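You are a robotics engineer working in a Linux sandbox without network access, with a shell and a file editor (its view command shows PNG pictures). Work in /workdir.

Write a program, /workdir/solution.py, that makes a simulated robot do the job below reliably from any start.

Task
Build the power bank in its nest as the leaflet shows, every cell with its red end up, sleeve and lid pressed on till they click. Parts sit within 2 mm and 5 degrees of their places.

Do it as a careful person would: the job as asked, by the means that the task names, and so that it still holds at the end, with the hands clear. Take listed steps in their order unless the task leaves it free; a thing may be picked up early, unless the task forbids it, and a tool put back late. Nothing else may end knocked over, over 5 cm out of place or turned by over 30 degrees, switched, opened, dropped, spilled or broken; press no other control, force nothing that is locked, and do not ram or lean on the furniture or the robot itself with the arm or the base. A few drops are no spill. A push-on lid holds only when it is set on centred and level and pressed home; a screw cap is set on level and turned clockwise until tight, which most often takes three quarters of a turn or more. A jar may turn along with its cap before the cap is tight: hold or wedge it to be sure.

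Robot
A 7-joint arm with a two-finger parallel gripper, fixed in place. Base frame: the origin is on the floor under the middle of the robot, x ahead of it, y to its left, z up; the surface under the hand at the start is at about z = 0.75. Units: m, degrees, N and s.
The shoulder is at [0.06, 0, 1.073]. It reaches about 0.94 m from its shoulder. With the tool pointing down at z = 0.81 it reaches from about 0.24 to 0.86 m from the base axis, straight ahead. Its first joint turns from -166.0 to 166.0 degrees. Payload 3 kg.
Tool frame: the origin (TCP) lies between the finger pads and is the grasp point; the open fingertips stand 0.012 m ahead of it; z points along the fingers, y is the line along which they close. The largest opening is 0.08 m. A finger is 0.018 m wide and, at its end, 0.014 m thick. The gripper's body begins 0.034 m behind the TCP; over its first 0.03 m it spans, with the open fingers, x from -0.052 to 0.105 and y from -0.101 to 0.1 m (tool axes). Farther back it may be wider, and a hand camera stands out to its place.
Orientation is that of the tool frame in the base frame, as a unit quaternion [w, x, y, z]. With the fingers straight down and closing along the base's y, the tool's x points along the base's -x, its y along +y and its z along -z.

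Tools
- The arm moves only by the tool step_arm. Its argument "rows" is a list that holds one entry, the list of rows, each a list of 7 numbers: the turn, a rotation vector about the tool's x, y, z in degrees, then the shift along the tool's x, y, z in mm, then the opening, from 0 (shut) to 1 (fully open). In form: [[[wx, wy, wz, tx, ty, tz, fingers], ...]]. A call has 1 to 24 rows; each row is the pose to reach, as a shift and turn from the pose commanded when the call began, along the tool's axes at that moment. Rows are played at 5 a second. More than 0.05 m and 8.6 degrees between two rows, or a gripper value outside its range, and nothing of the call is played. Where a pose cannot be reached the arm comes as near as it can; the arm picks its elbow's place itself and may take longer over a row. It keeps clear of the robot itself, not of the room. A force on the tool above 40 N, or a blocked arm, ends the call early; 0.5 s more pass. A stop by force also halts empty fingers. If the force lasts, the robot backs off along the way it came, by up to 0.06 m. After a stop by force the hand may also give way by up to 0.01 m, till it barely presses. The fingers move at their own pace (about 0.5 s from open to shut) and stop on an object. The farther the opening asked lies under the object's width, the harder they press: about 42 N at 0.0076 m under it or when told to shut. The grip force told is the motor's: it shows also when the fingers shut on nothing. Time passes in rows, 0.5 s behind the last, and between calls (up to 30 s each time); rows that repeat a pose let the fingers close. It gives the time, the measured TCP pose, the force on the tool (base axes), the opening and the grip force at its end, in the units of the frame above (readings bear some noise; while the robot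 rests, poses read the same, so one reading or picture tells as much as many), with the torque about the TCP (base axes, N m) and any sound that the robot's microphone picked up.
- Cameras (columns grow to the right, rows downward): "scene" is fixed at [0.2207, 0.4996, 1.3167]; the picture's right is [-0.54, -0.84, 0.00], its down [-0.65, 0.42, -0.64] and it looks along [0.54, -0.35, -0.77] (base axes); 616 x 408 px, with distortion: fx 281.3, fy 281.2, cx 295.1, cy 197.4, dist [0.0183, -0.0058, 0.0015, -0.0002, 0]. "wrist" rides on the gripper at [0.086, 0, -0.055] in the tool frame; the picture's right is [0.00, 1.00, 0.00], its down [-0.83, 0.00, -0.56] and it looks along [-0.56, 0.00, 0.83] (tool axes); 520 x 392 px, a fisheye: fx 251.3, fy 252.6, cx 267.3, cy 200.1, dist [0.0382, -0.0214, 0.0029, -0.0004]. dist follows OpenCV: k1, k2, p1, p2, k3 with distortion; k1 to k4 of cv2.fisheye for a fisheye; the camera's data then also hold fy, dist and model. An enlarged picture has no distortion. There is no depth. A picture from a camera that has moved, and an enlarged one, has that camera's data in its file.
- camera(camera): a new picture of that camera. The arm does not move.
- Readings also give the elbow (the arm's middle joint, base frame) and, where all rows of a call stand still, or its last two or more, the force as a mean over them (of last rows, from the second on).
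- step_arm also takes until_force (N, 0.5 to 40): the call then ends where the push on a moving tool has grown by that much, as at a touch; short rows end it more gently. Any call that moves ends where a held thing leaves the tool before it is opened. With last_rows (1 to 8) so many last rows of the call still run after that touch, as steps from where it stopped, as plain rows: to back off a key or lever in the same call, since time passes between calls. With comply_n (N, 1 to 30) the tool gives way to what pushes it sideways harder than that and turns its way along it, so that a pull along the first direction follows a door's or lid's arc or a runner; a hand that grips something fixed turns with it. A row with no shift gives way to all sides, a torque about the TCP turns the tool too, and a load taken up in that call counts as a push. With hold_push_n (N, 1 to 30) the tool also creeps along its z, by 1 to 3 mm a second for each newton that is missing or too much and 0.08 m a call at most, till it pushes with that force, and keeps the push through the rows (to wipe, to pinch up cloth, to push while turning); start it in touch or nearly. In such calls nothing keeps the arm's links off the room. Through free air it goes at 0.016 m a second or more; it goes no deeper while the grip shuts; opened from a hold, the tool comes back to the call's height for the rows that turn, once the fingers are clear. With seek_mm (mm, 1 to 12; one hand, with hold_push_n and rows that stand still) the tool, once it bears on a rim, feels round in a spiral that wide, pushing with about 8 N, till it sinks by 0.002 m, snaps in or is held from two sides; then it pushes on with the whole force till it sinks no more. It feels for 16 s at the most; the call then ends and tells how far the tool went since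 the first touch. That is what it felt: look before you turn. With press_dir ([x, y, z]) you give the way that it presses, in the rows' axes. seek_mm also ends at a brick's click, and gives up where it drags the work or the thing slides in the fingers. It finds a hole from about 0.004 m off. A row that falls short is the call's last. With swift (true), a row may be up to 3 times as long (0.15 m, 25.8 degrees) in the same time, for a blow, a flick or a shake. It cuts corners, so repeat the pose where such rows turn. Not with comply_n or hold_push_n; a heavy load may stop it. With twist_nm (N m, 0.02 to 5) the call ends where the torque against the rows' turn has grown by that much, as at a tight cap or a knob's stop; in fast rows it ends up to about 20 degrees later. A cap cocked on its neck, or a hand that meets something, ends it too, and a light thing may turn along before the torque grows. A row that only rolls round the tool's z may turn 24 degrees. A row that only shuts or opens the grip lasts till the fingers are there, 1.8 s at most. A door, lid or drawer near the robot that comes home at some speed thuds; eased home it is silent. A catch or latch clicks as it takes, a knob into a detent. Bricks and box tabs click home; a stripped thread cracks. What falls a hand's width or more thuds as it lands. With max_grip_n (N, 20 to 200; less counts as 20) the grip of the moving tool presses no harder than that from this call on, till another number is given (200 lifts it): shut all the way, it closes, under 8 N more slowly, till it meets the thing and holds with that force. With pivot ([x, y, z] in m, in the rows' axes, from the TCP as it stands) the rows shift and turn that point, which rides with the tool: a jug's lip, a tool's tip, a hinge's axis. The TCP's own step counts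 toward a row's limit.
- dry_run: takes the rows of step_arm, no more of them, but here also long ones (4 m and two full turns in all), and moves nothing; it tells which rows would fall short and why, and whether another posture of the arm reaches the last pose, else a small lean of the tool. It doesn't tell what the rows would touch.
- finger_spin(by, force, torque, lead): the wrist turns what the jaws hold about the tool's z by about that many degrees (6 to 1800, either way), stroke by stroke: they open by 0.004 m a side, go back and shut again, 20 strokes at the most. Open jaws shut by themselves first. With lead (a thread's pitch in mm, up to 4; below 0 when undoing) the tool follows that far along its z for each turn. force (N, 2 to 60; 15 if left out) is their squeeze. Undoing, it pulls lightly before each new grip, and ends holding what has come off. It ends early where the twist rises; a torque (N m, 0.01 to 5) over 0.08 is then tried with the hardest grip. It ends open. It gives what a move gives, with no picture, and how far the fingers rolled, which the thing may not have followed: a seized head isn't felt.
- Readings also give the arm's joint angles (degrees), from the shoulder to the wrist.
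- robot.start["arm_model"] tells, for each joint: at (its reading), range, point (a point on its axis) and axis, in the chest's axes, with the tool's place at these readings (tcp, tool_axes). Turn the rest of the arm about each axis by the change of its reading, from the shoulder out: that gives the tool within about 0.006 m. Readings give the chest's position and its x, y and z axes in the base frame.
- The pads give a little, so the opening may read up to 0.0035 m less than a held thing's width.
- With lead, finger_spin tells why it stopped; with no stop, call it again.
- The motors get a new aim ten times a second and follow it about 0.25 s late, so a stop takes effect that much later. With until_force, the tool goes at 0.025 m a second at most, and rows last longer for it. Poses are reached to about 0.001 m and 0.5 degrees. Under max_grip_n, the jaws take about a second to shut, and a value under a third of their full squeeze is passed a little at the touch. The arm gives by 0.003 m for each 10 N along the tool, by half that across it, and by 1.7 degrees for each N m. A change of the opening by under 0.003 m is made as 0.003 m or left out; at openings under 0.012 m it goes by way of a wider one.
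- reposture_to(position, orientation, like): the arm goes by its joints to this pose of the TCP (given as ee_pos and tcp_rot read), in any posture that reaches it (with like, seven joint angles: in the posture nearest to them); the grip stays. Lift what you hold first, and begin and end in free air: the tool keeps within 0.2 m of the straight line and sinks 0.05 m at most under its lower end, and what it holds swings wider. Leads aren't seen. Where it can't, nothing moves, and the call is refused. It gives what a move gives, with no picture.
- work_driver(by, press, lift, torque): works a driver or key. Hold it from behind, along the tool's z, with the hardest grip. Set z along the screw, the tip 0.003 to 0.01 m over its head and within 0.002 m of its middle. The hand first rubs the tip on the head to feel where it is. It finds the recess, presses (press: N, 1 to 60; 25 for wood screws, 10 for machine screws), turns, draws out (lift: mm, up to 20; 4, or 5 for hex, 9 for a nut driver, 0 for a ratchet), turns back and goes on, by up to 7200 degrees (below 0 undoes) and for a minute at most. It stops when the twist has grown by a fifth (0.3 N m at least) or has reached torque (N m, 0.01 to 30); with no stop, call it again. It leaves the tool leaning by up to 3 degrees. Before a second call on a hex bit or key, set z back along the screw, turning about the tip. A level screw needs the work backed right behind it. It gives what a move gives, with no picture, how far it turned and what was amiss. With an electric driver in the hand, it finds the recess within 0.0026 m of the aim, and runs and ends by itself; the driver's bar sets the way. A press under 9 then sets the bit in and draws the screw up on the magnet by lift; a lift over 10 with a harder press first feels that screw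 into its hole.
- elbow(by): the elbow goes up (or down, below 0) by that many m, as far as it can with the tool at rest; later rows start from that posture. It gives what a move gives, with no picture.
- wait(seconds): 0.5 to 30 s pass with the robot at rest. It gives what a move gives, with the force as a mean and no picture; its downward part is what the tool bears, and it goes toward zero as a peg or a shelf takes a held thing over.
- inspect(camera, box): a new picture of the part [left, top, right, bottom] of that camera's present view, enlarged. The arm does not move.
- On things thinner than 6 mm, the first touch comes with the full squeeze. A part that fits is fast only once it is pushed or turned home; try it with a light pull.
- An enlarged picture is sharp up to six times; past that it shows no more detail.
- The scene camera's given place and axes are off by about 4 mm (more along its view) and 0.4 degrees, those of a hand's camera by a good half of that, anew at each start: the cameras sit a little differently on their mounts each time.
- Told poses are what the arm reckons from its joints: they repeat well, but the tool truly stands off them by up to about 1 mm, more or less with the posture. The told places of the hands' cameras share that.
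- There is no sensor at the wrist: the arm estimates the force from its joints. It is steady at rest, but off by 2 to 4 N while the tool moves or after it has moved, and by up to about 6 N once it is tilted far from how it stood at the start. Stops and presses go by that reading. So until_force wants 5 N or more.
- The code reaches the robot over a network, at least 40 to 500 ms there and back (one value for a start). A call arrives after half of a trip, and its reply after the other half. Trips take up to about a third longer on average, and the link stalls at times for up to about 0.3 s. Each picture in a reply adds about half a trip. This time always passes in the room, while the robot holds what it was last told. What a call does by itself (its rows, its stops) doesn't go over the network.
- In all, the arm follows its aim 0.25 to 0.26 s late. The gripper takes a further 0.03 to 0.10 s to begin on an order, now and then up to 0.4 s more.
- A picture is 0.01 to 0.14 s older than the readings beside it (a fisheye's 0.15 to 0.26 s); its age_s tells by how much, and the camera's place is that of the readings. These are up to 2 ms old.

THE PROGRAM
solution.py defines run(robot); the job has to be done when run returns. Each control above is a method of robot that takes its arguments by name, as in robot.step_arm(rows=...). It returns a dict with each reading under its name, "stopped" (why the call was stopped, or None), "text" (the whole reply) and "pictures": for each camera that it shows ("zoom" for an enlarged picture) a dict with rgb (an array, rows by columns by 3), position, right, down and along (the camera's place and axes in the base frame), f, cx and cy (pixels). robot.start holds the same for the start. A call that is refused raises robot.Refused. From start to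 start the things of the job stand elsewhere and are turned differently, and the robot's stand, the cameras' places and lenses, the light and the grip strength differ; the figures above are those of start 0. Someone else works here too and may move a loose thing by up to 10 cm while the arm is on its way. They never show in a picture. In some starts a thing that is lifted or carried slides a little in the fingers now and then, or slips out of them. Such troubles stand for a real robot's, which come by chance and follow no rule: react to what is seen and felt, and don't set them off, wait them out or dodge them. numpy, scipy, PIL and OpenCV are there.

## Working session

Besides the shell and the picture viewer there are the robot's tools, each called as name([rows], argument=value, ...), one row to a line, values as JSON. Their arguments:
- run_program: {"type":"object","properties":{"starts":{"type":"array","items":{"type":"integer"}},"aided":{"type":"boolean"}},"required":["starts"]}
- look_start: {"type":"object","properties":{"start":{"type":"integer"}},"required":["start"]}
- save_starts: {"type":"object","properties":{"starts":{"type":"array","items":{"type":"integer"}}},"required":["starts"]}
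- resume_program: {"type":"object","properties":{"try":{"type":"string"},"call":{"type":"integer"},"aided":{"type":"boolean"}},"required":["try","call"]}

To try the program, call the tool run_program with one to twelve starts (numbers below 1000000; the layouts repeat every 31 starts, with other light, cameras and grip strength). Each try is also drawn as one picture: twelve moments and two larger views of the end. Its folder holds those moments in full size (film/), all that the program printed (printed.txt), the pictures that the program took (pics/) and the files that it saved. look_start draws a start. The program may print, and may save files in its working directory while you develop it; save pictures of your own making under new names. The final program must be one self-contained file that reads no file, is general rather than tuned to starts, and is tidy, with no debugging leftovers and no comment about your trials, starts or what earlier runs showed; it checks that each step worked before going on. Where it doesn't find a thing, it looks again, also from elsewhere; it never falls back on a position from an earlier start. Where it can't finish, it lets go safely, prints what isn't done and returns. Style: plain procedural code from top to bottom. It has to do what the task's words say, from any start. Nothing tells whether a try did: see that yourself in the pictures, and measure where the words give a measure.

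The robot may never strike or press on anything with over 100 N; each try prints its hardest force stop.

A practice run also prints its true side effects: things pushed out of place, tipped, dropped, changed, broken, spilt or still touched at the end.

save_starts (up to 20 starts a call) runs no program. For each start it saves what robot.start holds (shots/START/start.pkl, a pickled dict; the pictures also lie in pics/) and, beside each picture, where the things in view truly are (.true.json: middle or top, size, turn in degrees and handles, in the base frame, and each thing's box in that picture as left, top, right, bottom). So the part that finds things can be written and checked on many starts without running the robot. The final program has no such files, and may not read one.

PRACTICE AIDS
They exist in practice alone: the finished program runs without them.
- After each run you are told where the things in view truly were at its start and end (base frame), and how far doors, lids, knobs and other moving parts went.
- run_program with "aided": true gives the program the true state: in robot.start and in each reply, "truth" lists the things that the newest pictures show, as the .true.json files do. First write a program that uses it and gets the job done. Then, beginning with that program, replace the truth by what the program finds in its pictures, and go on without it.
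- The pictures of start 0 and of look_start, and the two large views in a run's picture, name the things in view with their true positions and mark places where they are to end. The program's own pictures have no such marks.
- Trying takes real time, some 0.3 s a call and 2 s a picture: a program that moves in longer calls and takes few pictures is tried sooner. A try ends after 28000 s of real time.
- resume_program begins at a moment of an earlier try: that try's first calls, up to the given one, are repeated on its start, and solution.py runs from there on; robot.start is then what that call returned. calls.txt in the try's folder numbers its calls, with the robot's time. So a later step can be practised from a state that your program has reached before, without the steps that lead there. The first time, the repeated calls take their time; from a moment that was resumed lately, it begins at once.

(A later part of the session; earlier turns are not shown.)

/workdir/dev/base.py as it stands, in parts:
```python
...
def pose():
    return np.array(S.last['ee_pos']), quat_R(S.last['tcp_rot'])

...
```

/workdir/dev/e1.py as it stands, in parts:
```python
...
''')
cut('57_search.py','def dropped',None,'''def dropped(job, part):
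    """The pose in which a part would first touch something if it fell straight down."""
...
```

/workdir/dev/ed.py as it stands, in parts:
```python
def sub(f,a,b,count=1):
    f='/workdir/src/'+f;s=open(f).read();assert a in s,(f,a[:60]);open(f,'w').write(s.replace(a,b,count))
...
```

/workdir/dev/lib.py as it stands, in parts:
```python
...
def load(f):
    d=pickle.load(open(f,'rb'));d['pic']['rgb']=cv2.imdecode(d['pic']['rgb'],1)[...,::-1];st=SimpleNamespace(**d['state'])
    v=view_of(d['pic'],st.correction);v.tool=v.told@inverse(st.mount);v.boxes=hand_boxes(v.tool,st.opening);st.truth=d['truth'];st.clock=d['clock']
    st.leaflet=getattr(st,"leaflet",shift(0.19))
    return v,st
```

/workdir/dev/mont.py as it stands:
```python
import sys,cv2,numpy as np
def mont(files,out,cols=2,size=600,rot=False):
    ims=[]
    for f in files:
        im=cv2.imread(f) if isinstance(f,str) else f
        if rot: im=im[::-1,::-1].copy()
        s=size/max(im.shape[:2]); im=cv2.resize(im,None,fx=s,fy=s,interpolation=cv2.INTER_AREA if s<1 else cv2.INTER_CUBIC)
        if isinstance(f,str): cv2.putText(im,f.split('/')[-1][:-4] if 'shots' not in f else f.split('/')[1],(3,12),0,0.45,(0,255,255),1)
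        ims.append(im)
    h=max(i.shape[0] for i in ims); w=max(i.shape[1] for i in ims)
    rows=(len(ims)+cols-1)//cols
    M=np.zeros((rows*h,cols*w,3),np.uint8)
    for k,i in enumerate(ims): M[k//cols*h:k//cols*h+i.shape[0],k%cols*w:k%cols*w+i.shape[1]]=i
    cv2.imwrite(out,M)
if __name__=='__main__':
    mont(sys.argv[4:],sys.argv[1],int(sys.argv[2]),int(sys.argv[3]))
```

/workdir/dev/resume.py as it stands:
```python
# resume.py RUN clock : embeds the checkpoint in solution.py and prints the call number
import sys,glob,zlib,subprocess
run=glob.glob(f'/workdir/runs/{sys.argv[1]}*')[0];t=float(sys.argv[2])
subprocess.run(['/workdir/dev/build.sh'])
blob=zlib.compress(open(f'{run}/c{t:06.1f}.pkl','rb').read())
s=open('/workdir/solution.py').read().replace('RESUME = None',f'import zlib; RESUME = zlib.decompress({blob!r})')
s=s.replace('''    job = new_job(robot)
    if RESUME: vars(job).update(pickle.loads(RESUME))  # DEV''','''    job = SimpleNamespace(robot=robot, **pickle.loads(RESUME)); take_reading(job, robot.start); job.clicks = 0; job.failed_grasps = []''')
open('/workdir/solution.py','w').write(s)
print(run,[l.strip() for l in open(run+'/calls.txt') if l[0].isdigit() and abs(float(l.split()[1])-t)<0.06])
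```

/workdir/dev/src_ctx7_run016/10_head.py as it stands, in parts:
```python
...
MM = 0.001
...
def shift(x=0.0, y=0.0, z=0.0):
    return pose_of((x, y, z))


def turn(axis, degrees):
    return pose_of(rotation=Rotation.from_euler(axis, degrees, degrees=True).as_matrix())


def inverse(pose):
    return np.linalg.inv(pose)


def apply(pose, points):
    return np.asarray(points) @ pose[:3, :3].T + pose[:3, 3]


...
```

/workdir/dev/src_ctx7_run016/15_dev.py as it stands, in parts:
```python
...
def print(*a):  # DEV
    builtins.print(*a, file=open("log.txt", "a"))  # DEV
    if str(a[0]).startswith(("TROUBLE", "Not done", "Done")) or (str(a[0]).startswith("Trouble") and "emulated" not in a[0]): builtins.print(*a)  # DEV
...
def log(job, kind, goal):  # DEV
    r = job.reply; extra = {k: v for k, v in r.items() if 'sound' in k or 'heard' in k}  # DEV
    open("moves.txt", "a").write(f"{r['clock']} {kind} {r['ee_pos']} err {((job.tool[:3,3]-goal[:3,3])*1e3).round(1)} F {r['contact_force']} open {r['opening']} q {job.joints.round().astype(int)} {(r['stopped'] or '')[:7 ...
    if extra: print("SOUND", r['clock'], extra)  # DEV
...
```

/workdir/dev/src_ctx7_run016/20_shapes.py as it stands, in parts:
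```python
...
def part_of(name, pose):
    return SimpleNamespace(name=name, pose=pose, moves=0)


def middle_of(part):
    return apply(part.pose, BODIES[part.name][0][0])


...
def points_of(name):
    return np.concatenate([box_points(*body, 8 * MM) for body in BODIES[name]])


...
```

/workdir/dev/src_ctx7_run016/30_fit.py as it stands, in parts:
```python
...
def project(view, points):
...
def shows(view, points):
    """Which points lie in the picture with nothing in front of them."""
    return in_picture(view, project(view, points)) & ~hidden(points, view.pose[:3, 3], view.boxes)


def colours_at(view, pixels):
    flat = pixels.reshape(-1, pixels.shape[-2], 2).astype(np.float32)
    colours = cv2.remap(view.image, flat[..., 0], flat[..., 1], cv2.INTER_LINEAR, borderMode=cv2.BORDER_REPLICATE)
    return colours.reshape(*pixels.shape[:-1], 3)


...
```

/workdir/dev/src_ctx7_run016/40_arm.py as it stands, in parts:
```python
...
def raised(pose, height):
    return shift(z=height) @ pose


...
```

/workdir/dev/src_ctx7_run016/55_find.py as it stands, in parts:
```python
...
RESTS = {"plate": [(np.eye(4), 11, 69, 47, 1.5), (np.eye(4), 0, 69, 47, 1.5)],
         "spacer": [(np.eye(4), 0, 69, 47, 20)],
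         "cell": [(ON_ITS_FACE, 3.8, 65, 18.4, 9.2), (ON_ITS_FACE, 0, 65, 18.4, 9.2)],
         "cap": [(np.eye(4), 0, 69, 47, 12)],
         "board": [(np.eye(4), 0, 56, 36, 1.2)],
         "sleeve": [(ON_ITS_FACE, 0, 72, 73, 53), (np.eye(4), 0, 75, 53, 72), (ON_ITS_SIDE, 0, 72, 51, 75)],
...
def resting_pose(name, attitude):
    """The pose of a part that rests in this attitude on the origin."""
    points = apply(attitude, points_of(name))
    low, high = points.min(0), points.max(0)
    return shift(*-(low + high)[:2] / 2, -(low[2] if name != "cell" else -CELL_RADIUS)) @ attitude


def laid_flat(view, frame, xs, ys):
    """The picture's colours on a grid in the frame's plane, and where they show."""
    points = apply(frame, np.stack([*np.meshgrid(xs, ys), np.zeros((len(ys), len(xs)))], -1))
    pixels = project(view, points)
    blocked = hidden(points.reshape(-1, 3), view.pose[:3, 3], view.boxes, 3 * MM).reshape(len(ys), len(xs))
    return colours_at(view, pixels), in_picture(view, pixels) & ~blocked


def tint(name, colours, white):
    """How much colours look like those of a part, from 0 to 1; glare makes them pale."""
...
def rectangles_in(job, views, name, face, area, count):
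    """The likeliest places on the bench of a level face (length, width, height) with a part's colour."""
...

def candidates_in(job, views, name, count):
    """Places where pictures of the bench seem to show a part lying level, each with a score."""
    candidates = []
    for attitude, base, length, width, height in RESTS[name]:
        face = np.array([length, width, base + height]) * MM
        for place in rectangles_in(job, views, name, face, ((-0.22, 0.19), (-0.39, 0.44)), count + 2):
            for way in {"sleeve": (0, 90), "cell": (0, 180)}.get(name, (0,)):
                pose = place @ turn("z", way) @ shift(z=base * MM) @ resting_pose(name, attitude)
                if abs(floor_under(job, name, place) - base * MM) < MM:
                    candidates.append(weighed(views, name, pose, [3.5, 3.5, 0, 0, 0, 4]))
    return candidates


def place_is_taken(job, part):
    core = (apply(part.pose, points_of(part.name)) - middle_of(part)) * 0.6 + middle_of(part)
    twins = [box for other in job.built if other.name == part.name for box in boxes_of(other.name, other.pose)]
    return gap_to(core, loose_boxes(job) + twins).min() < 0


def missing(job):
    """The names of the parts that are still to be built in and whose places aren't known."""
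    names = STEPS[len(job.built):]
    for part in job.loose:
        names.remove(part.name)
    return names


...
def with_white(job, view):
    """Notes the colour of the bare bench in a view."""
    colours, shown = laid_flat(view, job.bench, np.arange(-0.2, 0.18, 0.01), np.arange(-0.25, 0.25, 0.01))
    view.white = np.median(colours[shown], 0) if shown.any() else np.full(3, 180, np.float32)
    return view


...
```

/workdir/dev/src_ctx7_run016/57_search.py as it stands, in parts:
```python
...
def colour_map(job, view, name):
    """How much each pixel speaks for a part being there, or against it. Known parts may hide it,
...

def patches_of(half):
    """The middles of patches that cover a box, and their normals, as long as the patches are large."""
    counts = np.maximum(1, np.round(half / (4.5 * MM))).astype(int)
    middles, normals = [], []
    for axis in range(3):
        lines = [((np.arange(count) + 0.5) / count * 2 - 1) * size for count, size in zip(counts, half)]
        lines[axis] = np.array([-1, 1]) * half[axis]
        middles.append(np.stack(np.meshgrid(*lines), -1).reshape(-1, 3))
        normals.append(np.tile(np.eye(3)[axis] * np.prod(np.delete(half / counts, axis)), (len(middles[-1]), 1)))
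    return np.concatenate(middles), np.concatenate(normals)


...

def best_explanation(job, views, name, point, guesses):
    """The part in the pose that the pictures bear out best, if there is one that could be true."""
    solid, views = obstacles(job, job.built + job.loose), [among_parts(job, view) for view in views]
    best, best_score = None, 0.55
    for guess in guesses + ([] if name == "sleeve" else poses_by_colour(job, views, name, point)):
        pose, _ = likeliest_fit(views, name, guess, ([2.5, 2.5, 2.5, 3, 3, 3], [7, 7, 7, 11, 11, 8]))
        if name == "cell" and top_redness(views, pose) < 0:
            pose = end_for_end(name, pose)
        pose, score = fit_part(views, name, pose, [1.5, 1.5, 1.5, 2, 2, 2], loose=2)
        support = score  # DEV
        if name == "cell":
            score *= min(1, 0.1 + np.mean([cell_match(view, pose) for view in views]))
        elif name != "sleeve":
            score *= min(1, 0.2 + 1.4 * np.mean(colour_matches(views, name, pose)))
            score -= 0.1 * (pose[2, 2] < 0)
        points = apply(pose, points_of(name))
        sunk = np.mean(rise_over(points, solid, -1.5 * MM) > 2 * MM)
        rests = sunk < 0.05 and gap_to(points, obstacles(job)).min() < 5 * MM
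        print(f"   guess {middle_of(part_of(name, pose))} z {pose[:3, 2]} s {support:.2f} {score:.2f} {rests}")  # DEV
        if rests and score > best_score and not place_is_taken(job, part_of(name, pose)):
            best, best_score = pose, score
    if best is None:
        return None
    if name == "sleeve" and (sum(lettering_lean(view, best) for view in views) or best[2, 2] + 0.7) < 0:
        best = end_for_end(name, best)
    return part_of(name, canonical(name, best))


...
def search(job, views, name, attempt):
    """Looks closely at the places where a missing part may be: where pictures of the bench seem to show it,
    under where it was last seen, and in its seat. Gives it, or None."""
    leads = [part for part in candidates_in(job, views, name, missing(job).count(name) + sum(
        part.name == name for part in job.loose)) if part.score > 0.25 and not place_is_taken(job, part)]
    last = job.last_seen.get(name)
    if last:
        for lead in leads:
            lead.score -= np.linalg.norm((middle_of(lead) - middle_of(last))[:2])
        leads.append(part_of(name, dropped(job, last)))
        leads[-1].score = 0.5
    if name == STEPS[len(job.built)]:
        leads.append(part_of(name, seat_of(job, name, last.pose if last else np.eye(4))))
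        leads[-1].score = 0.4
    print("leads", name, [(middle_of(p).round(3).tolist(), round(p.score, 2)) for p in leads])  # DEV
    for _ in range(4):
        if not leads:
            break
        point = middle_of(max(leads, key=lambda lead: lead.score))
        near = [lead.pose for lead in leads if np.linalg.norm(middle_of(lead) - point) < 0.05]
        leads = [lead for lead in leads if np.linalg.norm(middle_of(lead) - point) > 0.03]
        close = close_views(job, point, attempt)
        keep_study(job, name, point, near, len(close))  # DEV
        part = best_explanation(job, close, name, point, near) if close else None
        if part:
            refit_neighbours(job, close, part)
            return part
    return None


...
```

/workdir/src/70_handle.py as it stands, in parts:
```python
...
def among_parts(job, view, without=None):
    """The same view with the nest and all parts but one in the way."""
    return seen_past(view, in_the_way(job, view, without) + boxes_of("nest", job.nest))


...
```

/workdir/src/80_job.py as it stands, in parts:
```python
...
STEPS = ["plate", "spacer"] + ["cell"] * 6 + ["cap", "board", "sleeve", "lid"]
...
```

```bash
cd /workdir; cat src/30_fit.py; cat dev/lib.py; ls dev; cat dev/t25.py
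```

```text
# ---------------------------------------------------------------- pictures and edge fitting

def view_of(picture, correction=np.eye(4)):
    """A picture with its camera's pose, as told and as corrected."""
    axes = np.stack([picture["right"], picture["down"], picture["along"]], 1)
    told = pose_of(picture["position"], Rotation.from_matrix(axes).as_matrix())
    return SimpleNamespace(image=np.asarray(picture["rgb"], np.float32), told=told, pose=told @ correction,
                           f=np.array([picture["f"], picture.get("fy", picture["f"])]),
                           centre=np.array([picture["cx"], picture["cy"]]), dist=picture.get("dist"),
                           fisheye=picture.get("model") == "fisheye", boxes=[])


def project(view, points):
    local = (np.asarray(points) - view.pose[:3, 3]) @ view.pose[:3, :3]
    flat, depth, k = local[..., :2], local[..., 2:], view.dist
    if view.fisheye:
        off = np.linalg.norm(flat, axis=-1, keepdims=True) + 1e-12
        t = np.minimum(np.arctan2(off, depth), 1.6)
        flat = flat / off * t * (1 + k[0] * t**2 + k[1] * t**4 + k[2] * t**6 + k[3] * t**8)
    else:
        flat = np.clip(flat / np.maximum(depth, 1e-4), -2, 2)
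        if k is not None:
            r2 = np.sum(flat**2, -1, keepdims=True)
            p = np.array([k[3], k[2]])
            flat = flat * (1 + k[0] * r2 + k[1] * r2**2 + k[4] * r2**3 + 2 * (flat @ p)[..., None]) + r2 * p
    return view.centre + view.f * flat


def in_picture(view, pixels, margin=2):
    size = np.array(view.image.shape[1::-1])
    inside = np.all((pixels > margin) & (pixels < size - 1 - margin), -1)
    if view.fisheye:
        inside &= np.linalg.norm((pixels - view.centre) / view.f, axis=-1) < 1.05
    return inside


def shows(view, points):
    """Which points lie in the picture with nothing in front of them."""
    return in_picture(view, project(view, points)) & ~hidden(points, view.pose[:3, 3], view.boxes)


def colours_at(view, pixels):
    flat = pixels.reshape(-1, pixels.shape[-2], 2).astype(np.float32)
    colours = cv2.remap(view.image, flat[..., 0], flat[..., 1], cv2.INTER_LINEAR, borderMode=cv2.BORDER_REPLICATE)
    return colours.reshape(*pixels.shape[:-1], 3)


def edge_profiles(view, name, pose, frame, reach):
    """For each visible piece of edge: how strong the picture's edges are across it, within reach (m),
    and how many pixels it moves across itself for a step of the part along and about the frame's axes."""
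    eye = view.pose[:3, 3]
    points = apply(pose, edge_pieces(name, apply(inverse(pose), eye)))
    pixels = project(view, points)
    keep = in_picture(view, pixels, 4).all(1) & (np.linalg.norm(pixels[:, 4] - pixels[:, 0], axis=1) > 1)
    for end in (0, 4):
        keep &= ~hidden(points[:, end], eye, boxes_of(name, pose), -0.4 * MM)
        keep &= ~hidden(points[:, end], eye, view.boxes)
    points, pixels = points[keep], pixels[keep]
    if len(points) < 4:
        return None
    scale = view.f[0] / np.linalg.norm(pose[:3, 3] - eye)
    span = int(np.ceil(reach * scale)) + 4
    tangents = unit(np.gradient(pixels, axis=1))
    normals = np.stack([-tangents[..., 1], tangents[..., 0]], -1)
    offsets = np.arange(-2 * span, 2 * span + 1) / 2
    strips = colours_at(view, pixels[:, :, None] + normals[:, :, None] * offsets[:, None]).mean(1)
    slopes = ndimage.gaussian_filter1d(np.sqrt(strips + 8), 1.6, axis=1, order=1)
    strength = np.linalg.norm(slopes, axis=-1)
    middle = points[:, 2]
    ways = [np.broadcast_to(axis, middle.shape) for axis in frame[:3, :3].T]
    ways += [np.cross(axis, middle - frame[:3, 3]) for axis in frame[:3, :3].T]
    rates = np.stack([np.sum((project(view, middle + 1e-5 * way) - pixels[:, 2]) * normals[:, 2], -1) / 1e-5
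                      for way in ways], 1)
    return SimpleNamespace(strength=strength, span=span, rates=rates, scale=scale, points=points)


def edge_peaks(profile):
    """Sub-pixel offsets of the profiles' samples, and the weights of those that are peaks."""
    s = profile.strength
    before, after = np.roll(s, 1, 1), np.roll(s, -1, 1)
    peak = (s > before) & (s >= after) & (s > 0.03)
    peak[:, [0, -1]] = False
    fine = np.where(peak, 0.5 * (before - after) / np.minimum(before - 2 * s + after, -1e-9), 0)
    return (np.arange(s.shape[1]) + fine) / 2 - profile.span, peak * s / (s + 0.15)


def promising_steps(profiles, spread, reach):
    """Of many random steps, those that lay most pieces on edges: blurred ones first, then ever sharper ones."""
    random, best, chosen = np.random.default_rng(0), np.zeros((1, 6)), [np.zeros(6)]
    for share in (1, 0.35, 0.12):
        steps = random.choice(best, 2500) + random.uniform(-share, share, (2500, 6)) * spread
        steps, scores = steps.clip(-spread, spread), 0
        for profile in profiles:
            blur = max(1.5, 0.16 * share * reach * profile.scale)
            strength = ndimage.gaussian_filter1d(profile.strength / (profile.strength + 0.25), blur, axis=1)
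            index = np.rint(2 * (steps @ profile.rates.T + profile.span)).astype(int)
            scores = scores + strength[np.arange(len(strength)), index.clip(0, strength.shape[1] - 1)].sum(1)
        best = steps[np.argsort(-scores)[:60]]
        chosen += list(best[:4])
    return chosen


def settle_on_edges(profiles, step, spread, widths, expected=np.zeros(6), noise=0.4 * MM):
    """Draws the step onto the nearest edges, against a pull toward the expected step.
    Gives the step and, for each piece, its miss (m), its edge's weight and how well it fits."""
    peaks = [edge_peaks(profile) for profile in profiles]
    rates = np.concatenate([profile.rates / profile.scale for profile in profiles])
    for width in widths:
        aims, weights = [], []
        for profile, (offsets, weight) in zip(profiles, peaks):
            miss = (offsets - (profile.rates @ step)[:, None]) / profile.scale
            liking = weight / (1 + (miss / max(width, 0.6 / profile.scale))**2)**2
            rows, best = np.arange(len(miss)), liking.argmax(1)
            aims.append(offsets[rows, best] / profile.scale)
            weights.append(np.stack([liking[rows, best], weight[rows, best]]))
        aims, (liking, weight) = np.concatenate(aims), np.concatenate(weights, 1)
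        scaled = rates * spread
        normal = scaled.T @ (scaled * liking[:, None]) + noise**2 * np.eye(6)
        step = expected + spread * np.linalg.solve(normal, scaled.T @ ((aims - rates @ expected) * liking))
    return step, aims - rates @ step, weight, liking


def seen_past(view, boxes):
    """The same view with more things in the way."""
    return SimpleNamespace(**{**vars(view), "boxes": view.boxes + boxes})


def profiles_of(views, parts, motion, frame, reach):
    profiles = []
    for part in parts:
        others = [box for other in parts if other is not part for box in boxes_of(other.name, motion @ other.pose)]
        profiles += [edge_profiles(seen_past(view, others), part.name, motion @ part.pose, frame, reach)
                     for view in views]
    return [profile for profile in profiles if profile]


def fit_parts(views, parts, spread, frame=None, loose=0):
    """Fits the edges of parts, moved as one, to the pictures. spread: how far they may be off, along (mm)
    and about (degrees) the frame's axes; loose: what is allowed on top of that once they are caught.
    Gives the motion and the share of the visible edges that the pictures bear out."""
    to_si = np.array([MM] * 3 + [np.pi / 180] * 3)
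    spread, motion = np.array(spread, float) * to_si, np.eye(4)
    if frame is None:
        frame = pose_of(middle_of(parts[-1]))
    reach = np.linalg.norm(spread[:3]) + 0.04 * np.linalg.norm(spread[3:]) + 1.5 * MM
    profiles = profiles_of(views, parts, motion, frame, reach)
    if not profiles:
        return motion, 0.0
    tries = [settle_on_edges(profiles, step, spread, np.array([1.2, 0.8, 0.5, 0.4]) * MM)
             for step in promising_steps(profiles, spread, reach)]
    step = max(tries, key=lambda result: result[3].sum())[0]
    for _ in range(2):
        motion = frame @ step_of(step) @ inverse(frame) @ motion
        profiles = profiles_of(views, parts, motion, frame, 1.5 * MM)
        if not profiles:
            return motion, 0.0
        step, miss, weight, _ = settle_on_edges(profiles, np.zeros(6), spread + loose * to_si,
                                                np.array([0.6, 0.45, 0.35, 0.35]) * MM,
                                                vector_of(inverse(frame) @ inverse(motion) @ frame), 0.9 * MM)
    near = np.concatenate([np.full(len(p.rates), max(0.45 * MM, 0.8 / p.scale)) for p in profiles])
    support = np.sum(np.minimum(1, weight / 0.4) * (np.abs(miss) < near)) / max(len(miss), 12)
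    return frame @ step_of(step) @ inverse(frame) @ motion, float(support)


def fit_part(views, name, pose, spread, frame=None, loose=0):
    """The fitted pose of one part, and its support."""
    motion, support = fit_parts(views, [part_of(name, pose)], spread, frame, loose)
    return motion @ pose, support


def likeliest_fit(views, name, pose, spreads, frame=None):
    """Fits a part with ever wider spreads, and takes a wider fit only where it is clearly better."""
    best, best_support = pose, 0.0
    for spread, gain in zip(spreads, (0, 0.05, 0.12)):
        if best_support + gain < 1:
            fitted, support = fit_part(views, name, pose, spread, frame)
            if support > best_support + gain:
                best, best_support = fitted, support
    return best, best_support


def along_cell(view, pose, heights):
    """The colours of a cell's side at some heights (mm), four at each, and which of them show."""
    eye = apply(inverse(pose), view.pose[:3, 3])
    angles = np.radians(heading(eye) + np.array([-50, -25, 25, 50]))
    points = apply(pose, [[CELL_RADIUS * np.cos(a), CELL_RADIUS * np.sin(a), z * MM] for z in heights for a in angles])
    return colours_at(view, project(view, points)) + 6, shows(view, points)


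def cell_match(view, pose):
    """How far a cell is purple along its body and red at its top end, where these show; from 0 to 1."""
    heights = np.array([4, 15, 25, 35, 45, 59.5, 61.5])
    colours, shown = along_cell(view, pose, heights)
    (red, green, blue), heights = colours.T, np.repeat(heights, 4)
    right = np.where(heights > 55, red > 1.35 * np.maximum(green, blue), blue > 1.2 * green)
    ends = shown & ((heights < 5) | (heights > 55))
    return min((right[shown].sum() + 1) / (shown.sum() + 1), 1.5 * (right[ends].sum() + 0.5) / (ends.sum() + 0.5))


def top_redness(views, pose):
    """How much redder a cell is at its top end than at its bottom end, where these show; from -1 to 1."""
    total, count = 0, 1e-3
    for view in views:
        colours, shown = along_cell(view, pose, [3, 5, 60, 62])
        red, green, blue = np.log(colours / view.white).T
        redness = np.clip((red - np.maximum(green, blue) - 0.2) / 0.4, -1, 1)
        total, count = total + (redness * shown) @ np.repeat([-1, 1], 8), count + shown.sum()
    return total / count


import glob,pickle,sys,os
import numpy as np,cv2
np.set_printoptions(precision=2,suppress=True,linewidth=200)
for _f in sorted(glob.glob('/workdir/src/*.py')): exec(compile(open(_f).read(),_f,'exec'))
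del print
sys.path.insert(0,'/workdir/dev')
from mont import mont
def draw(view,items,up=1):
    im=np.clip(255*(view.image[...,::-1]/255.)**0.8,0,255).astype(np.uint8).copy()
    if up!=1: im=cv2.resize(im,None,fx=up,fy=up,interpolation=cv2.INTER_CUBIC)
    for name,pose in items:
        p=edge_profiles(view,name,pose,pose,0.001)
        if p is None: continue
        for u in project(view,p.points)[:,[1,3]].reshape(-1,2): cv2.circle(im,tuple(int(v) for v in ((u+.5)*up-.5)*16),10,(0,255,255),-1,cv2.LINE_AA,4)
    return im
def load(f):
    d=pickle.load(open(f,'rb'));d['pic']['rgb']=cv2.imdecode(d['pic']['rgb'],1)[...,::-1];st=SimpleNamespace(**d['state'])
    v=view_of(d['pic'],st.correction);v.tool=v.told@inverse(st.mount);v.boxes=hand_boxes(v.tool,st.opening);st.truth=d['truth'];st.clock=d['clock']
    st.leaflet=getattr(st,"leaflet",shift(0.19))
    return v,st
55_find_truth.py
C0.pkl
base.py
build.sh
cellsup.py
d1.txt
d2.txt
dims.py
e1.py
e2.py
e3.py
e4.py
e5.py
e6.py
e7.py
ed.py
kin.py
leaflets.pkl
lib.py
lint.py
lst.py
m1.txt
m2.txt
mock.py
mock.txt
mock2.txt
mont.py
rect.py
resume.py
s0.txt
s1.txt
s_old.txt
slips.py
src_ctx3
src_ctx4
src_ctx6_run015
src_ctx7_run016
t1.py
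t10.py
t11.py
t12.py
t13.py
t14.py
t15.py
t16.py
t17.py
t18.py
t19.py
t2.py
t20.py
t21.py
t22.py
t23.py
t24.py
t25.py
t26.py
t27.py
t28.py
t29.py
t3.py
t30.py
t31.py
t32.py
t33.py
t33b.py
t34.py
t4.py
t5.py
t6.py
t7.py
t8.py
t9.py
views.py
# replays every recorded search of some runs against the truth
from lib import *
import lib
lib.print=lambda *a:None
P=print
for f in sorted(glob.glob('/workdir/runs/'+sys.argv[1]+'*/s[0-9]*.pkl')):
    s=pickle.load(open(f,'rb'));R=os.path.dirname(f)
    if not s['views']: continue
    vs=[load(f'{R}/v{n:03d}.pkl') for n in s['views']];job=vs[-1][1];name=s['name']
    views=[with_white(job,v) for v,_ in vs]
    part=best_explanation(job,views,name,s['point'],s['near'])
    ts=[t for _,st in vs for t in st.truth if t['name'].endswith(name) and (name!='cell' or 'battery' in t['name'])]
    known=[middle_of(p) for p in job.loose+job.built if p.name==name]
    ts=[t for t in ts if all(np.linalg.norm(t['centre']-k)>.008 for k in known)]
    if part is None: P(f[14:],name,'None; truth at',[round(1e3*np.linalg.norm((t['centre']-s['point'])[:2])) for t in ts][:3],flush=True);continue
    lib.note=lambda n,p,s,b:P('     ',n,round(s,2),round(distance(p,b)*1e3,1),'err',min([round(1e3*np.linalg.norm((t['centre']-middle_of(part_of(n[10:],p)))[:2]),1) for _,st in vs for t in st.truth],default=None));refit_neighbours(job,views,part)
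    t=min(ts,key=lambda t:np.linalg.norm(t['centre']-middle_of(part)),default=None)
    P(f[14:],name,'z',part.pose[:3,2],'err',t and round(1e3*np.linalg.norm((t['centre']-middle_of(part))[:2]),1),t and (t['yaw'],t['tilt']),flush=True)
```

```bash
cd /workdir; cat dev/slips.py; for r in 015 016 017; do python dev/slips.py $r; done
```

```text
import glob,re,sys,numpy as np
for R in sorted(sum([glob.glob(f'/workdir/runs/{p}*') for p in sys.argv[1:]],[])):
    try: L=open(R+'/log.txt').read().split('\n');M=open(R+'/moves.txt').read().split('\n')
    except Exception: continue
    for i,l in enumerate(L):
        m=re.match(r'Trouble: the (\w+) slipped out of the fingers\.',l)
        if not m: continue
        t=float(L[i+1].split()[-1]) if L[i+1].startswith('=====') else None
        k=max(j for j,x in enumerate(M) if x and float(x.split()[0])<=t)
        pos=lambda x:np.array(eval(x[x.index('['):x.index(']')+1]))
        op=lambda x:float(x.split('open ')[1].split()[0])
        j=k-1
        while abs(op(M[j-1])-op(M[k-1]))<.002: j-=1
        mv=[x for x in L[:i] if x.startswith(('move','early'))][-1].split()[:3]
        f=next((x for x in L[i:] if x.startswith('found '+m[1])),'NOT FOUND')
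        print(R[-12:],' '.join(mv),M[k].split()[1],f'dt {t-float(M[j].split()[0]):.1f} way {np.linalg.norm(pos(M[k])-pos(M[j]))*1e3:.0f} z {pos(M[k])[2]-.75:.3f} at',pos(M[k])[:2].round(2),f[6:70])
015_start204 move cell True carry dt 5.6 way 70 z 0.073 at [0.59 0.07] cell [0.646 0.132 0.76 ] [0.429 0.903 0.01 ]
015_start206 move plate True carry dt 4.8 way 93 z 0.042 at [0.65 0.36] plate [0.652 0.372 0.754] [-0.002  0.101  0.995]
015_start206 move plate True carry dt 3.5 way 41 z 0.045 at [0.66 0.34] plate [0.652 0.371 0.754] [-0.002  0.1    0.995]
015_start206 move cell False move dt 16.0 way 28 z 0.041 at [0.51 0.33] cell [0.497 0.299 0.759] [-1.     0.     0.005]
015_start206 move cell True move dt 1.6 way 25 z 0.044 at [0.48 0.46] cell [0.509 0.46  0.763] [-1.    -0.014  0.001]
015_start206 move sleeve True carry dt 5.4 way 109 z 0.159 at [0.69 0.19] sleeve [0.693 0.178 0.786] [0.003 0.    1.   ]
015_start210 early cap 6.9 move dt 1.7 way 29 z 0.045 at [0.83 0.34] cap [0.836 0.349 0.755] [ 0.    -0.002  1.   ]
015_start210 move cell True carry dt 8.3 way 106 z 0.046 at [0.62 0.19] cell [0.628 0.164 0.759] [-0.619  0.785  0.009]
015_start210 move cell True carry dt 3.7 way 35 z 0.050 at [0.54 0.28] cell [0.554 0.309 0.763] [-1.     0.006  0.002]
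015_start210 move cell True carry dt 6.8 way 134 z 0.053 at [0.63 0.28] cell [0.66  0.25  0.759] [ 0.68   0.733 -0.002]
015_start211 move cell True move dt 1.8 way 31 z 0.050 at [0.61 0.06] cell [0.643 0.091 0.763] [-0.708 -0.706  0.003]
015_start211 move cell True carry dt 7.9 way 103 z 0.055 at [0.66 0.12] cell [0.673 0.13  0.762] [-0.397 -0.911  0.113]
016_start213 move cell True carry dt 5.8 way 90 z 0.080 at [0.54 0.23] cell [0.55  0.143 0.759] [-0.988  0.154 -0.012]
016_start214 move cell False move dt 1.5 way 30 z 0.049 at [0.58 0.41] cell [0.576 0.41  0.763] [-1.     0.003  0.004]
016_start214 move cell True carry dt 6.0 way 91 z 0.054 at [0.59 0.36] cell [0.648 0.376 0.759] [-0.467  0.884  0.003]
016_start214 move cell True carry dt 8.3 way 134 z 0.073 at [0.63 0.31] cell [0.658 0.308 0.76 ] [ 0.155  0.988 -0.002]
016_start214 move cell True carry dt 9.4 way 140 z 0.087 at [0.64 0.27] cell [0.648 0.268 0.759] [-0.384  0.923  0.012]
016_start214 move cell False carry dt 4.6 way 58 z 0.037 at [0.58 0.28] cell [0.615 0.269 0.763] [-0.795  0.592  0.133]
016_start214 move cell True move dt 1.7 way 30 z 0.049 at [0.53 0.38] cell [0.561 0.376 0.763] [-1.    -0.007  0.002]
016_start214 move cap True carry dt 4.5 way 80 z 0.042 at [0.68 0.11] cap [0.676 0.097 0.755] [ 0.001 -0.002  1.   ]
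016_start215 move cell True carry dt 4.9 way 71 z 0.039 at [0.58 0.37] cell [0.608 0.355 0.763] [-0.904  0.422  0.067]
016_start215 move cell False carry dt 12.8 way 77 z 0.050 at [0.56 0.38] cell [0.56  0.378 0.763] [-1.     0.006 -0.002]
016_start216 move cell True carry dt 5.3 way 56 z 0.053 at [0.57 0.32] cell [0.482 0.084 0.759] [-0.912  0.411  0.005]
016_start222 move plate True carry dt 6.7 way 168 z 0.043 at [0.76 0.24] plate [0.765 0.242 0.765] [-0.    -0.142  0.99 ]
017_start228 move cell True carry dt 5.0 way 75 z 0.045 at [0.57 0.44] cell [0.589 0.443 0.763] [-0.999  0.04   0.006]
017_start229 move cell True carry dt 5.9 way 117 z 0.049 at [0.6  0.41] cell [0.645 0.427 0.758] [-0.619  0.785  0.01 ]
017_start232 move cell False move dt 2.1 way 28 z 0.047 at [0.57 0.28] cell [0.573 0.275 0.763] [1.    0.004 0.004]
017_start232 move cell True carry dt 5.9 way 92 z 0.054 at [0.59 0.33] cell [0.649 0.371 0.759] [-0.709  0.705  0.012]
017_start235 move cell False carry dt 9.0 way 214 z 0.041 at [0.56 0.52] cell [0.56  0.498 0.759] [-0.967 -0.256  0.004]
```

```bash
cd /workdir/dev; cat > t35.py <<'E'
# ring tint round every found part in the recorded searches
from lib import *
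import lib
lib.print=lambda *a:None
P=print
def ring_tint(job,views,part):
    points=apply(part.pose,points_of(part.name));m=middle_of(part)
    r=np.linalg.norm((points-m)[:,:2],axis=1).max()+10*MM
    ring=np.array([m+turn("z",b)[:3,0]*r for b in range(0,360,10)]);ring[:,2]=job.bench[2,3]+MM
    t=np.concatenate([tint(part.name,colours_at(v,project(v,ring)),v.white)[shows(v,ring)] for v in views])
    return t.mean() if len(t) else 0
for pat in sys.argv[1:]:
  for f in sorted(glob.glob('/workdir/runs/'+pat+'*/s[0-9]*.pkl')):
    s=pickle.load(open(f,'rb'));R=os.path.dirname(f)
    if not s['views'] or s['name'] in ('sleeve','cell'): continue
    vs=[load(f'{R}/v{n:03d}.pkl') for n in s['views']];job=vs[-1][1];name=s['name']
    views=[with_white(job,v) for v,_ in vs]
    part=best_explanation(job,views,name,s['point'],s['near'])
    if part is None: continue
    P(f[14:],name,middle_of(part),'z',part.pose[:3,2],'ring %.2f'%ring_tint(job,[among_parts(job,v) for v in views],part),[v.white.round() for v in views][:1],flush=True)
E
timeout 560 python t35.py 022 020 021 015_start206 016_start214 018_start240
```

```text
022_start240/s149.pkl board [0.556 0.702 0.766] z [ 0.077  0.775 -0.627] ring 1.00 [array([180., 180., 180.], dtype=float32)]
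022_start240/s189.pkl board [0.574 0.703 0.765] z [ 0.178  0.786 -0.592] ring 1.00 [array([180., 180., 180.], dtype=float32)]
022_start240/s199.pkl board [0.555 0.701 0.767] z [ 0.104  0.795 -0.598] ring 1.00 [array([180., 180., 180.], dtype=float32)]
022_start240/s240.pkl board [0.553 0.701 0.767] z [ 0.055  0.779 -0.624] ring 1.00 [array([180., 180., 180.], dtype=float32)]
022_start240/s250.pkl board [0.574 0.702 0.766] z [ 0.121  0.775 -0.621] ring 1.00 [array([180., 180., 180.], dtype=float32)]
020_start244/s141.pkl board [0.69  0.087 0.766] z [ 0.018  0.007 -1.   ] ring 0.10 [array([227., 202., 175.], dtype=float32)]
020_start244/s149.pkl board [0.586 0.046 0.767] z [-0.015 -0.008 -1.   ] ring 0.07 [array([227., 207., 185.], dtype=float32)]
020_start244/s157.pkl board [0.603 0.026 0.764] z [ 0.69  -0.349 -0.635] ring 0.10 [array([242., 221., 196.], dtype=float32)]
020_start244/s165.pkl board [0.632 0.025 0.765] z [-0.719  0.326 -0.613] ring 0.08 [array([246., 225., 198.], dtype=float32)]
020_start244/s173.pkl board [0.626 0.024 0.751] z [-0.001  0.002  1.   ] ring 0.04 [array([249., 228., 201.], dtype=float32)]
021_start247/s054.pkl spacer [0.762 0.162 0.76 ] z [ 0.001 -0.005 -1.   ] ring 0.11 [array([210., 183., 166.], dtype=float32)]
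021_start247/s062.pkl spacer [0.556 0.185 0.76 ] z [ 0.005  0.    -1.   ] ring 0.24 [array([236., 214., 193.], dtype=float32)]
021_start247/s070.pkl spacer [0.556 0.23  0.785] z [0.095 0.995 0.   ] ring 0.31 [array([236., 211., 195.], dtype=float32)]
021_start247/s078.pkl spacer [0.561 0.224 0.761] z [ 0.    -0.001  1.   ] ring 0.14 [array([238., 214., 193.], dtype=float32)]
015_start206/s019.pkl plate [0.652 0.372 0.754] z [-0.002  0.1    0.995] ring 0.18 [array([160., 168., 167.], dtype=float32)]
015_start206/s026.pkl plate [0.652 0.371 0.754] z [-0.002  0.1    0.995] ring 0.11 [array([150., 157., 158.], dtype=float32)]
016_start214/s139.pkl cap [0.676 0.097 0.755] z [ 0.001 -0.002  1.   ] ring 0.01 [array([193., 182., 171.], dtype=float32)]
016_start214/s158.pkl lid [0.532 0.035 0.758] z [-0.002 -0.     1.   ] ring 0.01 [array([222., 218., 208.], dtype=float32)]
018_start240/s018.pkl plate [0.644 0.47  0.76 ] z [-0.003 -0.262  0.965] ring 0.18 [array([197., 188., 179.], dtype=float32)]
018_start240/s033.pkl spacer [0.739 0.447 0.76 ] z [-0.002 -0.003  1.   ] ring 0.12 [array([184., 176., 166.], dtype=float32)]
018_start240/s133.pkl cap [0.721 0.204 0.755] z [ 0.011 -0.001  1.   ] ring 0.01 [array([209., 197., 189.], dtype=float32)]
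018_start240/s170.pkl board [0.555 0.701 0.767] z [ 0.069  0.787 -0.613] ring 0.98 [array([180., 180., 180.], dtype=float32)]
018_start240/s177.pkl board [0.553 0.702 0.766] z [ 0.078  0.789 -0.609] ring 1.00 [array([180., 180., 180.], dtype=float32)]
018_start240/s219.pkl board [0.555 0.702 0.766] z [ 0.124  0.814 -0.568] ring 1.00 [array([180., 180., 180.], dtype=float32)]
018_start240/s228.pkl board [0.556 0.701 0.767] z [ 0.051  0.795 -0.604] ring 1.00 [array([180., 180., 180.], dtype=float32)]
```

```bash
cd /workdir/dev; cat ed.py; cat > /tmp/e.py <<'E'
from ed import *
sub('57_search','''def best_explanation(job, views, name, point, guesses):''','''def stands_out(job, views, part):
    """Whether the bench round a part has another colour than the part; the bare metal can't be told that way."""
    middle = middle_of(part)
    radius = np.linalg.norm((apply(part.pose, points_of(part.name)) - middle)[:, :2], axis=1).max() + 10 * MM
    ring = np.array([[*middle[:2], job.bench[2, 3] + MM] + radius * turn("z", way)[:3, 0] for way in range(0, 360, 10)])
    alike = [tint(part.name, colours_at(view, project(view, ring)), view.white)[shows(view, ring)] for view in views]
    return part.name == "sleeve" or np.concatenate(alike).sum() <= 0.7 * sum(map(len, alike))


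def best_explanation(job, views, name, point, guesses):''')
sub('57_search','''        if rests and score > best_score and not place_is_taken(job, part_of(name, pose)):
            best, best_score = pose, score''','''        part = part_of(name, pose)
        if rests and score > best_score and not place_is_taken(job, part) and stands_out(job, views, part):
            best, best_score = pose, score''')
sub('55_find','''    candidates = []
    for attitude, base, length, width, height in RESTS[name]:
        face = np.array([length, width, base + height]) * MM
        for place in rectangles_in(job, views, name, face, ((-0.22, 0.19), (-0.39, 0.44)), count + 2):''','''    candidates, area = [], ((-0.22, job.leaflet[0, 3] + 0.03), (-0.39, 0.44))
    for attitude, base, length, width, height in RESTS[name]:
        face = np.array([length, width, base + height]) * MM
        for place in rectangles_in(job, views, name, face, area, count + 2):''')
E
PYTHONPATH=. python /tmp/e.py
cat > t36.py <<'E'
from lib import *
import lib
lib.print=lambda *a:None
R=glob.glob('/workdir/runs/022*')[0]
for ns in ((143,144,145),(150,151,152),(160,161,162)):
    vs=[load(f'{R}/v{n:03d}.pkl') for n in ns];job=vs[-1][1];job.bench=job.nest@turn("z",-90)
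    views=[with_white(job,v) for v,_ in vs]
    print(job.leaflet[:2,3],[(apply(inverse(job.bench),middle_of(p)).round(3).tolist(),round(p.score,2)) for p in candidates_in(job,views,'board',1)])
    print([(t['name'],t['centre'],t['yaw'],t['tilt']) for t in vs[0][1].truth if 'board' in t['name']])
E
python t36.py
```

```text
def sub(f,a,b,count=1):
    f='/workdir/src/'+f;s=open(f).read();assert a in s,(f,a[:60]);open(f,'w').write(s.replace(a,b,count))
def cut(f,start,end,new):
    f='/workdir/src/'+f;s=open(f).read();i=s.index(start);j=s.index(end,i) if end else len(s);open(f,'w').write(s[:i]+new+s[j:])
[ 0.219 -0.015] [([-0.115, -0.199, 0.001], np.float64(0.42)), ([-0.148, -0.163, 0.001], np.float64(0.39)), ([-0.075, 0.437, 0.001], np.float64(0.39))]
[]
[ 0.219 -0.015] [([-0.115, -0.199, 0.001], np.float64(0.42)), ([-0.145, -0.169, 0.001], np.float64(0.44)), ([-0.072, 0.437, 0.001], np.float64(0.61))]
[]
[ 0.219 -0.015] [([-0.146, -0.168, 0.001], np.float64(0.5)), ([-0.115, -0.2, 0.001], np.float64(0.51)), ([-0.073, 0.438, 0.001], np.float64(0.5))]
[]Traceback (most recent call last):
  File "/tmp/e.py", line 2, in <module>
    sub('57_search','''def best_explanation(job, views, name, point, guesses):''','''def stands_out(job, views, part):
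    ~~~^^^^^^^^^^^^^^^^^^^^^^^^^^^^^^^^^^^^^^^^^^^^^^^^^^^^^^^^^^^^^^^^^^^^^^^^^^^^^^^^^^^^^^^^^^^^^^^^^^^^^^^^^^^^^^^
        """Whether the bench round a part has another colour than the part; the bare metal can't be told that way."""
        ^^^^^^^^^^^^^^^^^^^^^^^^^^^^^^^^^^^^^^^^^^^^^^^^^^^^^^^^^^^^^^^^^^^^^^^^^^^^^^^^^^^^^^^^^^^^^^^^^^^^^^^^^^^^^
    ...<6 lines>...
    
    
    def best_explanation(job, views, name, point, guesses):''')
    ^^^^^^^^^^^^^^^^^^^^^^^^^^^^^^^^^^^^^^^^^^^^^^^^^^^^^^^^^^^
  File "/workdir/dev/ed.py", line 2, in sub
    f='/workdir/src/'+f;s=open(f).read();assert a in s,(f,a[:60]);open(f,'w').write(s.replace(a,b,count))
                          ~~~~^^^
FileNotFoundError: [Errno 2] No such file or directory: '/workdir/src/57_search'
```

```bash
cd /workdir/dev; sed -i "s/sub('57_search'/sub('57_search.py'/; s/sub('55_find'/sub('55_find.py'/" /tmp/e.py; PYTHONPATH=. python /tmp/e.py
cat > t36.py <<'E'
from lib import *
import lib,re
lib.print=lambda *a:None
def colour_patch(job, views, name):
    xs, ys = np.arange(-0.22, job.leaflet[0, 3] + 0.03, 4 * MM), np.arange(-0.39, 0.39, 4 * MM)
    frame, maps = job.bench @ shift(z=10 * MM), []
    for view in views:
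        coloured = SimpleNamespace(**{**vars(view), "image": np.dstack([colour_map(job, view, name)] * 3)})
        likeness, shown = laid_flat(coloured, frame, xs, ys)
        maps.append(np.ma.array(likeness[..., 0], mask=~shown))
    likeness = np.ma.mean(np.ma.array(maps),0).filled(0)
    contrast = likeness - ndimage.percentile_filter(likeness, 60, 25)
    row, column = np.unravel_index(contrast.argmax(), contrast.shape)
    return apply(frame, [xs[column], ys[row], 0]), contrast.max(), contrast
ims=[]
for pat in sys.argv[1:]:
  for R in sorted(glob.glob('/workdir/runs/'+pat+'*')):
    L=open(R+'/log.txt').read().split('\n')
    for i,l in enumerate(L):
        if not l.startswith('leads') or l.split()[1]=='sleeve': continue
        name=l.split()[1]
        k=max(j for j in range(i) if L[j].startswith('leaflet'))
        ns=[int(x.split()[1]) for x in L[k-3:k] if x.startswith('  view')]
        vs=[load(f'{R}/v{n:03d}.pkl') for n in ns];job=vs[-1][1];job.bench=job.nest@turn("z",-90)
        gone=[x.split()[1] for x in L[k:i] if x.startswith('gone')]
        if gone: continue
        views=[with_white(job,v) for v,_ in vs]
        p,c,im=colour_patch(job,views,name)
        f=next((x for x in L[i+1:] if x.startswith(('found','=====','leads'))),'')
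        print(R[-12:],name,ns[0],p.round(3),round(c,2),f[:50],flush=True)
E
timeout 560 python t36.py 022 020 021 015_start206 016_start214 016_start216 015_start210
```

```text
022_start240 board 143 [0.861 0.333 0.76 ] 0.59 found board [0.553 0.702 0.766] [ 0.086  0.823 -0.
022_start240 board 150 [0.861 0.333 0.76 ] 0.61 leads board [([0.593, 0.773, 0.751], np.float64(0.
022_start240 board 160 [0.865 0.337 0.76 ] 0.56 ===== board 1863.0
022_start240 board 170 [0.861 0.333 0.76 ] 0.56 leads board [([0.592, 0.772, 0.751], np.float64(0.
022_start240 board 180 [0.861 0.333 0.76 ] 0.59 found board [0.55  0.702 0.767] [ 0.075  0.825 -0.
022_start240 board 190 [0.861 0.333 0.76 ] 0.59 found board [0.573 0.702 0.766] [ 0.195  0.783 -0.
022_start240 board 200 [0.861 0.333 0.76 ] 0.61 leads board [([0.593, 0.774, 0.751], np.float64(0.
022_start240 board 212 [0.865 0.337 0.76 ] 0.55 ===== board 2329.4
022_start240 board 222 [0.865 0.337 0.76 ] 0.56 leads board [([0.594, 0.771, 0.751], np.float64(0.
022_start240 board 232 [0.861 0.333 0.76 ] 0.58 found board [0.553 0.702 0.766] [ 0.063  0.805 -0.
022_start240 board 241 [0.861 0.333 0.76 ] 0.58 found board [0.551 0.702 0.767] [ 0.027  0.804 -0.
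020_start244 board 136 [0.894 0.1   0.76 ] 0.65 found board [0.69  0.087 0.766] [ 0.019  0.006 -1.
020_start244 board 144 [0.582 0.059 0.76 ] 0.69 found board [0.586 0.046 0.767] [-0.014 -0.009 -1.
020_start244 board 152 [0.606 0.027 0.76 ] 0.71 found board [0.603 0.026 0.764] [ 0.689 -0.351 -0.
020_start244 board 160 [0.638 0.039 0.76 ] 0.65 found board [0.632 0.025 0.765] [-0.72   0.326 -0.
020_start244 board 168 [0.622 0.027 0.76 ] 0.7 found board [0.626 0.024 0.751] [-0.001  0.002  1.
021_start247 spacer 43 [0.615 0.171 0.761] 0.56 found spacer [0.762 0.162 0.76 ] [ 0.001 -0.005 -1
021_start247 spacer 57 [0.543 0.207 0.761] 0.48 found spacer [0.556 0.185 0.76 ] [ 0.004  0.    -1
021_start247 spacer 65 [0.547 0.227 0.761] 0.74 found spacer [0.556 0.23  0.785] [0.095 0.995 0.  
021_start247 spacer 73 [0.531 0.227 0.761] 0.63 found spacer [0.561 0.224 0.761] [ 0.    -0.001  1Traceback (most recent call last):
  File "/workdir/dev/t36.py", line 22, in <module>
    k=max(j for j in range(i) if L[j].startswith('leaflet'))
ValueError: max() iterable argument is empty
```

```bash
cd /workdir/dev; cat > /tmp/e.py <<'E'
from ed import *
sub('57_search.py','''def patches_of(half):''','''def colour_lead(job, views, name):
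    """A part where its colour stands out most from the bench, with a score; it may lie any way up there."""
    xs, ys = (np.arange(low, high, 4 * MM) for low, high in search_area(job))
    maps = []
    for view in views:
        mapped = SimpleNamespace(**{**vars(view), "image": np.dstack([colour_map(job, view, name)] * 3)})
        likeness, shown = laid_flat(mapped, raised(job.bench, 10 * MM), xs, ys)
        maps.append(np.ma.array(likeness[..., 0], mask=~shown))
    likeness = np.ma.stack(maps).mean(0).filled(0)
    contrast = likeness - ndimage.percentile_filter(likeness, 70, 25)
    row, column = np.unravel_index(contrast.argmax(), contrast.shape)
    lead = part_of(name, job.bench @ shift(xs[column], ys[row]) @ resting_pose(name, RESTS[name][0][0]))
    lead.score = min(0.5, contrast.max())
    return lead


def patches_of(half):''')
sub('57_search.py','''    leads = [part for part in candidates_in(job, views, name, missing(job).count(name) + sum(
        part.name == name for part in job.loose)) if part.score > 0.25 and not place_is_taken(job, part)]
''','''    leads = candidates_in(job, views, name, STEPS[len(job.built):].count(name))
    leads += [] if name == "sleeve" else [colour_lead(job, views, name)]
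    leads = [lead for lead in leads if lead.score > 0.25 and not place_is_taken(job, lead)]
''')
sub('55_find.py','''def candidates_in(job, views, name, count):''','''def search_area(job):
    """The ranges of x and y in the bench frame: from the bench's edge to the leaflet, between the other work."""
    return (-0.22, job.leaflet[0, 3] + 0.03), (-0.39, 0.44)


def candidates_in(job, views, name, count):''')
sub('55_find.py','''    candidates, area = [], ((-0.22, job.leaflet[0, 3] + 0.03), (-0.39, 0.44))
''','''    candidates = []
''')
sub('55_find.py','''name, face, area, count + 2):''','''name, face, search_area(job), count + 2):''')
E
PYTHONPATH=. python /tmp/e.py; python resume.py 018_start240 1633.4
```

```text
2253 solution.py
/workdir/runs/018_start240 ['811 1633.4 s step_arm']
```

```bash
cd /workdir/dev; cat > /tmp/e.py <<'E'
from ed import *
sub('55_find.py','''(-0.22, job.leaflet[0, 3] + 0.03)''','''(-0.22, max(0.19, job.leaflet[0, 3] + 0.02))''')
E
PYTHONPATH=. python /tmp/e.py; python resume.py 018_start240 1633.4
```

```text
2253 solution.py
/workdir/runs/018_start240 ['811 1633.4 s step_arm']
```

resume_program(try="018_start240", call=811, aided=true)

```text
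start 240: the program ran to its end; ended at 2351 s after 365 calls; force stops 0; side effects: none; picture: runs/023_start240/film.png
truly, at the start (base frame, m): contact plate middle [0.64, 0.5, 0.762], turned -90.0 degrees; cell spacer middle [0.751, 0.475, 0.76], turned 121.0 degrees; battery cell middle [0.525, 0.545, 0.763], turned -90.0 degrees; battery cell middle [0.525, 0.511, 0.763], turned -90.0 degrees; battery cell middle [0.525, 0.477, 0.763], turned -90.0 degrees; battery cell middle [0.525, 0.443, 0.763], turned -90.0 degrees; battery cell middle [0.525, 0.409, 0.763], turned -90.0 degrees; battery cell middle [0.525, 0.375, 0.763], turned -90.0 degrees; contact cap middle [0.694, 0.159, 0.756], turned -80.0 degrees; socket board middle [0.78, 0.311, 0.758], turned -104.0 degrees; metal sleeve middle [0.54, 0.275, 0.776], turned -45.0 degrees; power bank lid middle [0.535, 0.157, 0.755], turned -46.0 degrees; power bank foot middle [0.665, 0.335, 0.762], turned -90.0 degrees; charger box middle [0.51, -0.093, 0.786], turned -87.0 degrees; charger box middle [0.572, -0.093, 0.786], turned -83.0 degrees; charger box middle [0.634, -0.093, 0.786], turned -86.0 degrees
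truly, at the end (base frame, m): socket board middle [0.665, 0.335, 0.836], turned -90.0 degrees; metal sleeve middle [0.665, 0.335, 0.804], turned -90.0 degrees; power bank lid middle [0.665, 0.335, 0.84], turned 90.0 degrees; power bank foot middle [0.665, 0.335, 0.762], turned -90.0 degrees; leaflet middle [0.977, 0.305, 0.883], turned -94.0 degrees
Done: the power bank is built.
```

```bash
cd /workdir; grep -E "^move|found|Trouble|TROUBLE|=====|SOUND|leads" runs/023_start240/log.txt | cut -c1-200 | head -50
```

```text
leads board [([0.868, 0.33, 0.751], np.float64(0.35)), ([0.901, 0.181, 0.751], np.float64(0.24)), ([0.686, 0.331, 0.831], 0.5), ([0.665, 0.335, 0.829], 0.4)]
found board [0.856 0.334 0.766] [-0.     0.004 -1.   ]
===== board 1682.7
move board False 5.9 3.5 36 [ 0.02  -0.16   0.017]
leads board [([0.686, 0.165, 0.751], np.float64(0.49)), ([0.901, 0.181, 0.751], np.float64(0.28)), ([0.685, 0.175, 0.766], 0.5), ([0.665, 0.335, 0.829], 0.4)]
found board [0.684 0.175 0.766] [-0.006  0.009 -1.   ]
move board False 0.5 0.0 56 [ 0.023 -0.163  0.015]
leads board [([0.593, 0.769, 0.751], np.float64(-0.11)), ([0.901, 0.177, 0.751], np.float64(0.29)), ([0.688, 0.172, 0.765], 0.5), ([0.665, 0.335, 0.829], 0.4)]
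found board [0.688 0.173 0.765] [-0.548  0.538 -0.641]
move board False 4.2 0.0 56 [ 0.018 -0.156  0.016]
leads board [([0.688, 0.169, 0.751], np.float64(0.48)), ([0.901, 0.181, 0.751], np.float64(0.28)), ([0.682, 0.179, 0.765], 0.5), ([0.665, 0.335, 0.829], 0.4)]
found board [0.682 0.18  0.764] [ 0.397 -0.659 -0.639]
move board False 4.0 3.5 56 [ 0.023 -0.163  0.015]
leads board [([0.683, 0.174, 0.751], np.float64(0.9)), ([0.673, 0.177, 0.751], np.float64(0.48)), ([0.688, 0.172, 0.765], 0.5), ([0.665, 0.335, 0.829], 0.4)]
found board [0.684 0.175 0.751] [ 0.006 -0.005  1.   ]
move board True 0.4 0.0 14 [ 0.    -0.     0.078]
===== sleeve 2124.9
move sleeve False 2.5 0 75 [ 0.   -0.16  0.  ]
move sleeve True 0.3 0.0 53 [0.    0.    0.019]
SOUND 2256.3 {'heard': 'snap'}
===== lid 2276.5
move lid True 1.0 0.0 53 [0.    0.    0.086]
SOUND 2346.4 {'heard': 'snap'}
```

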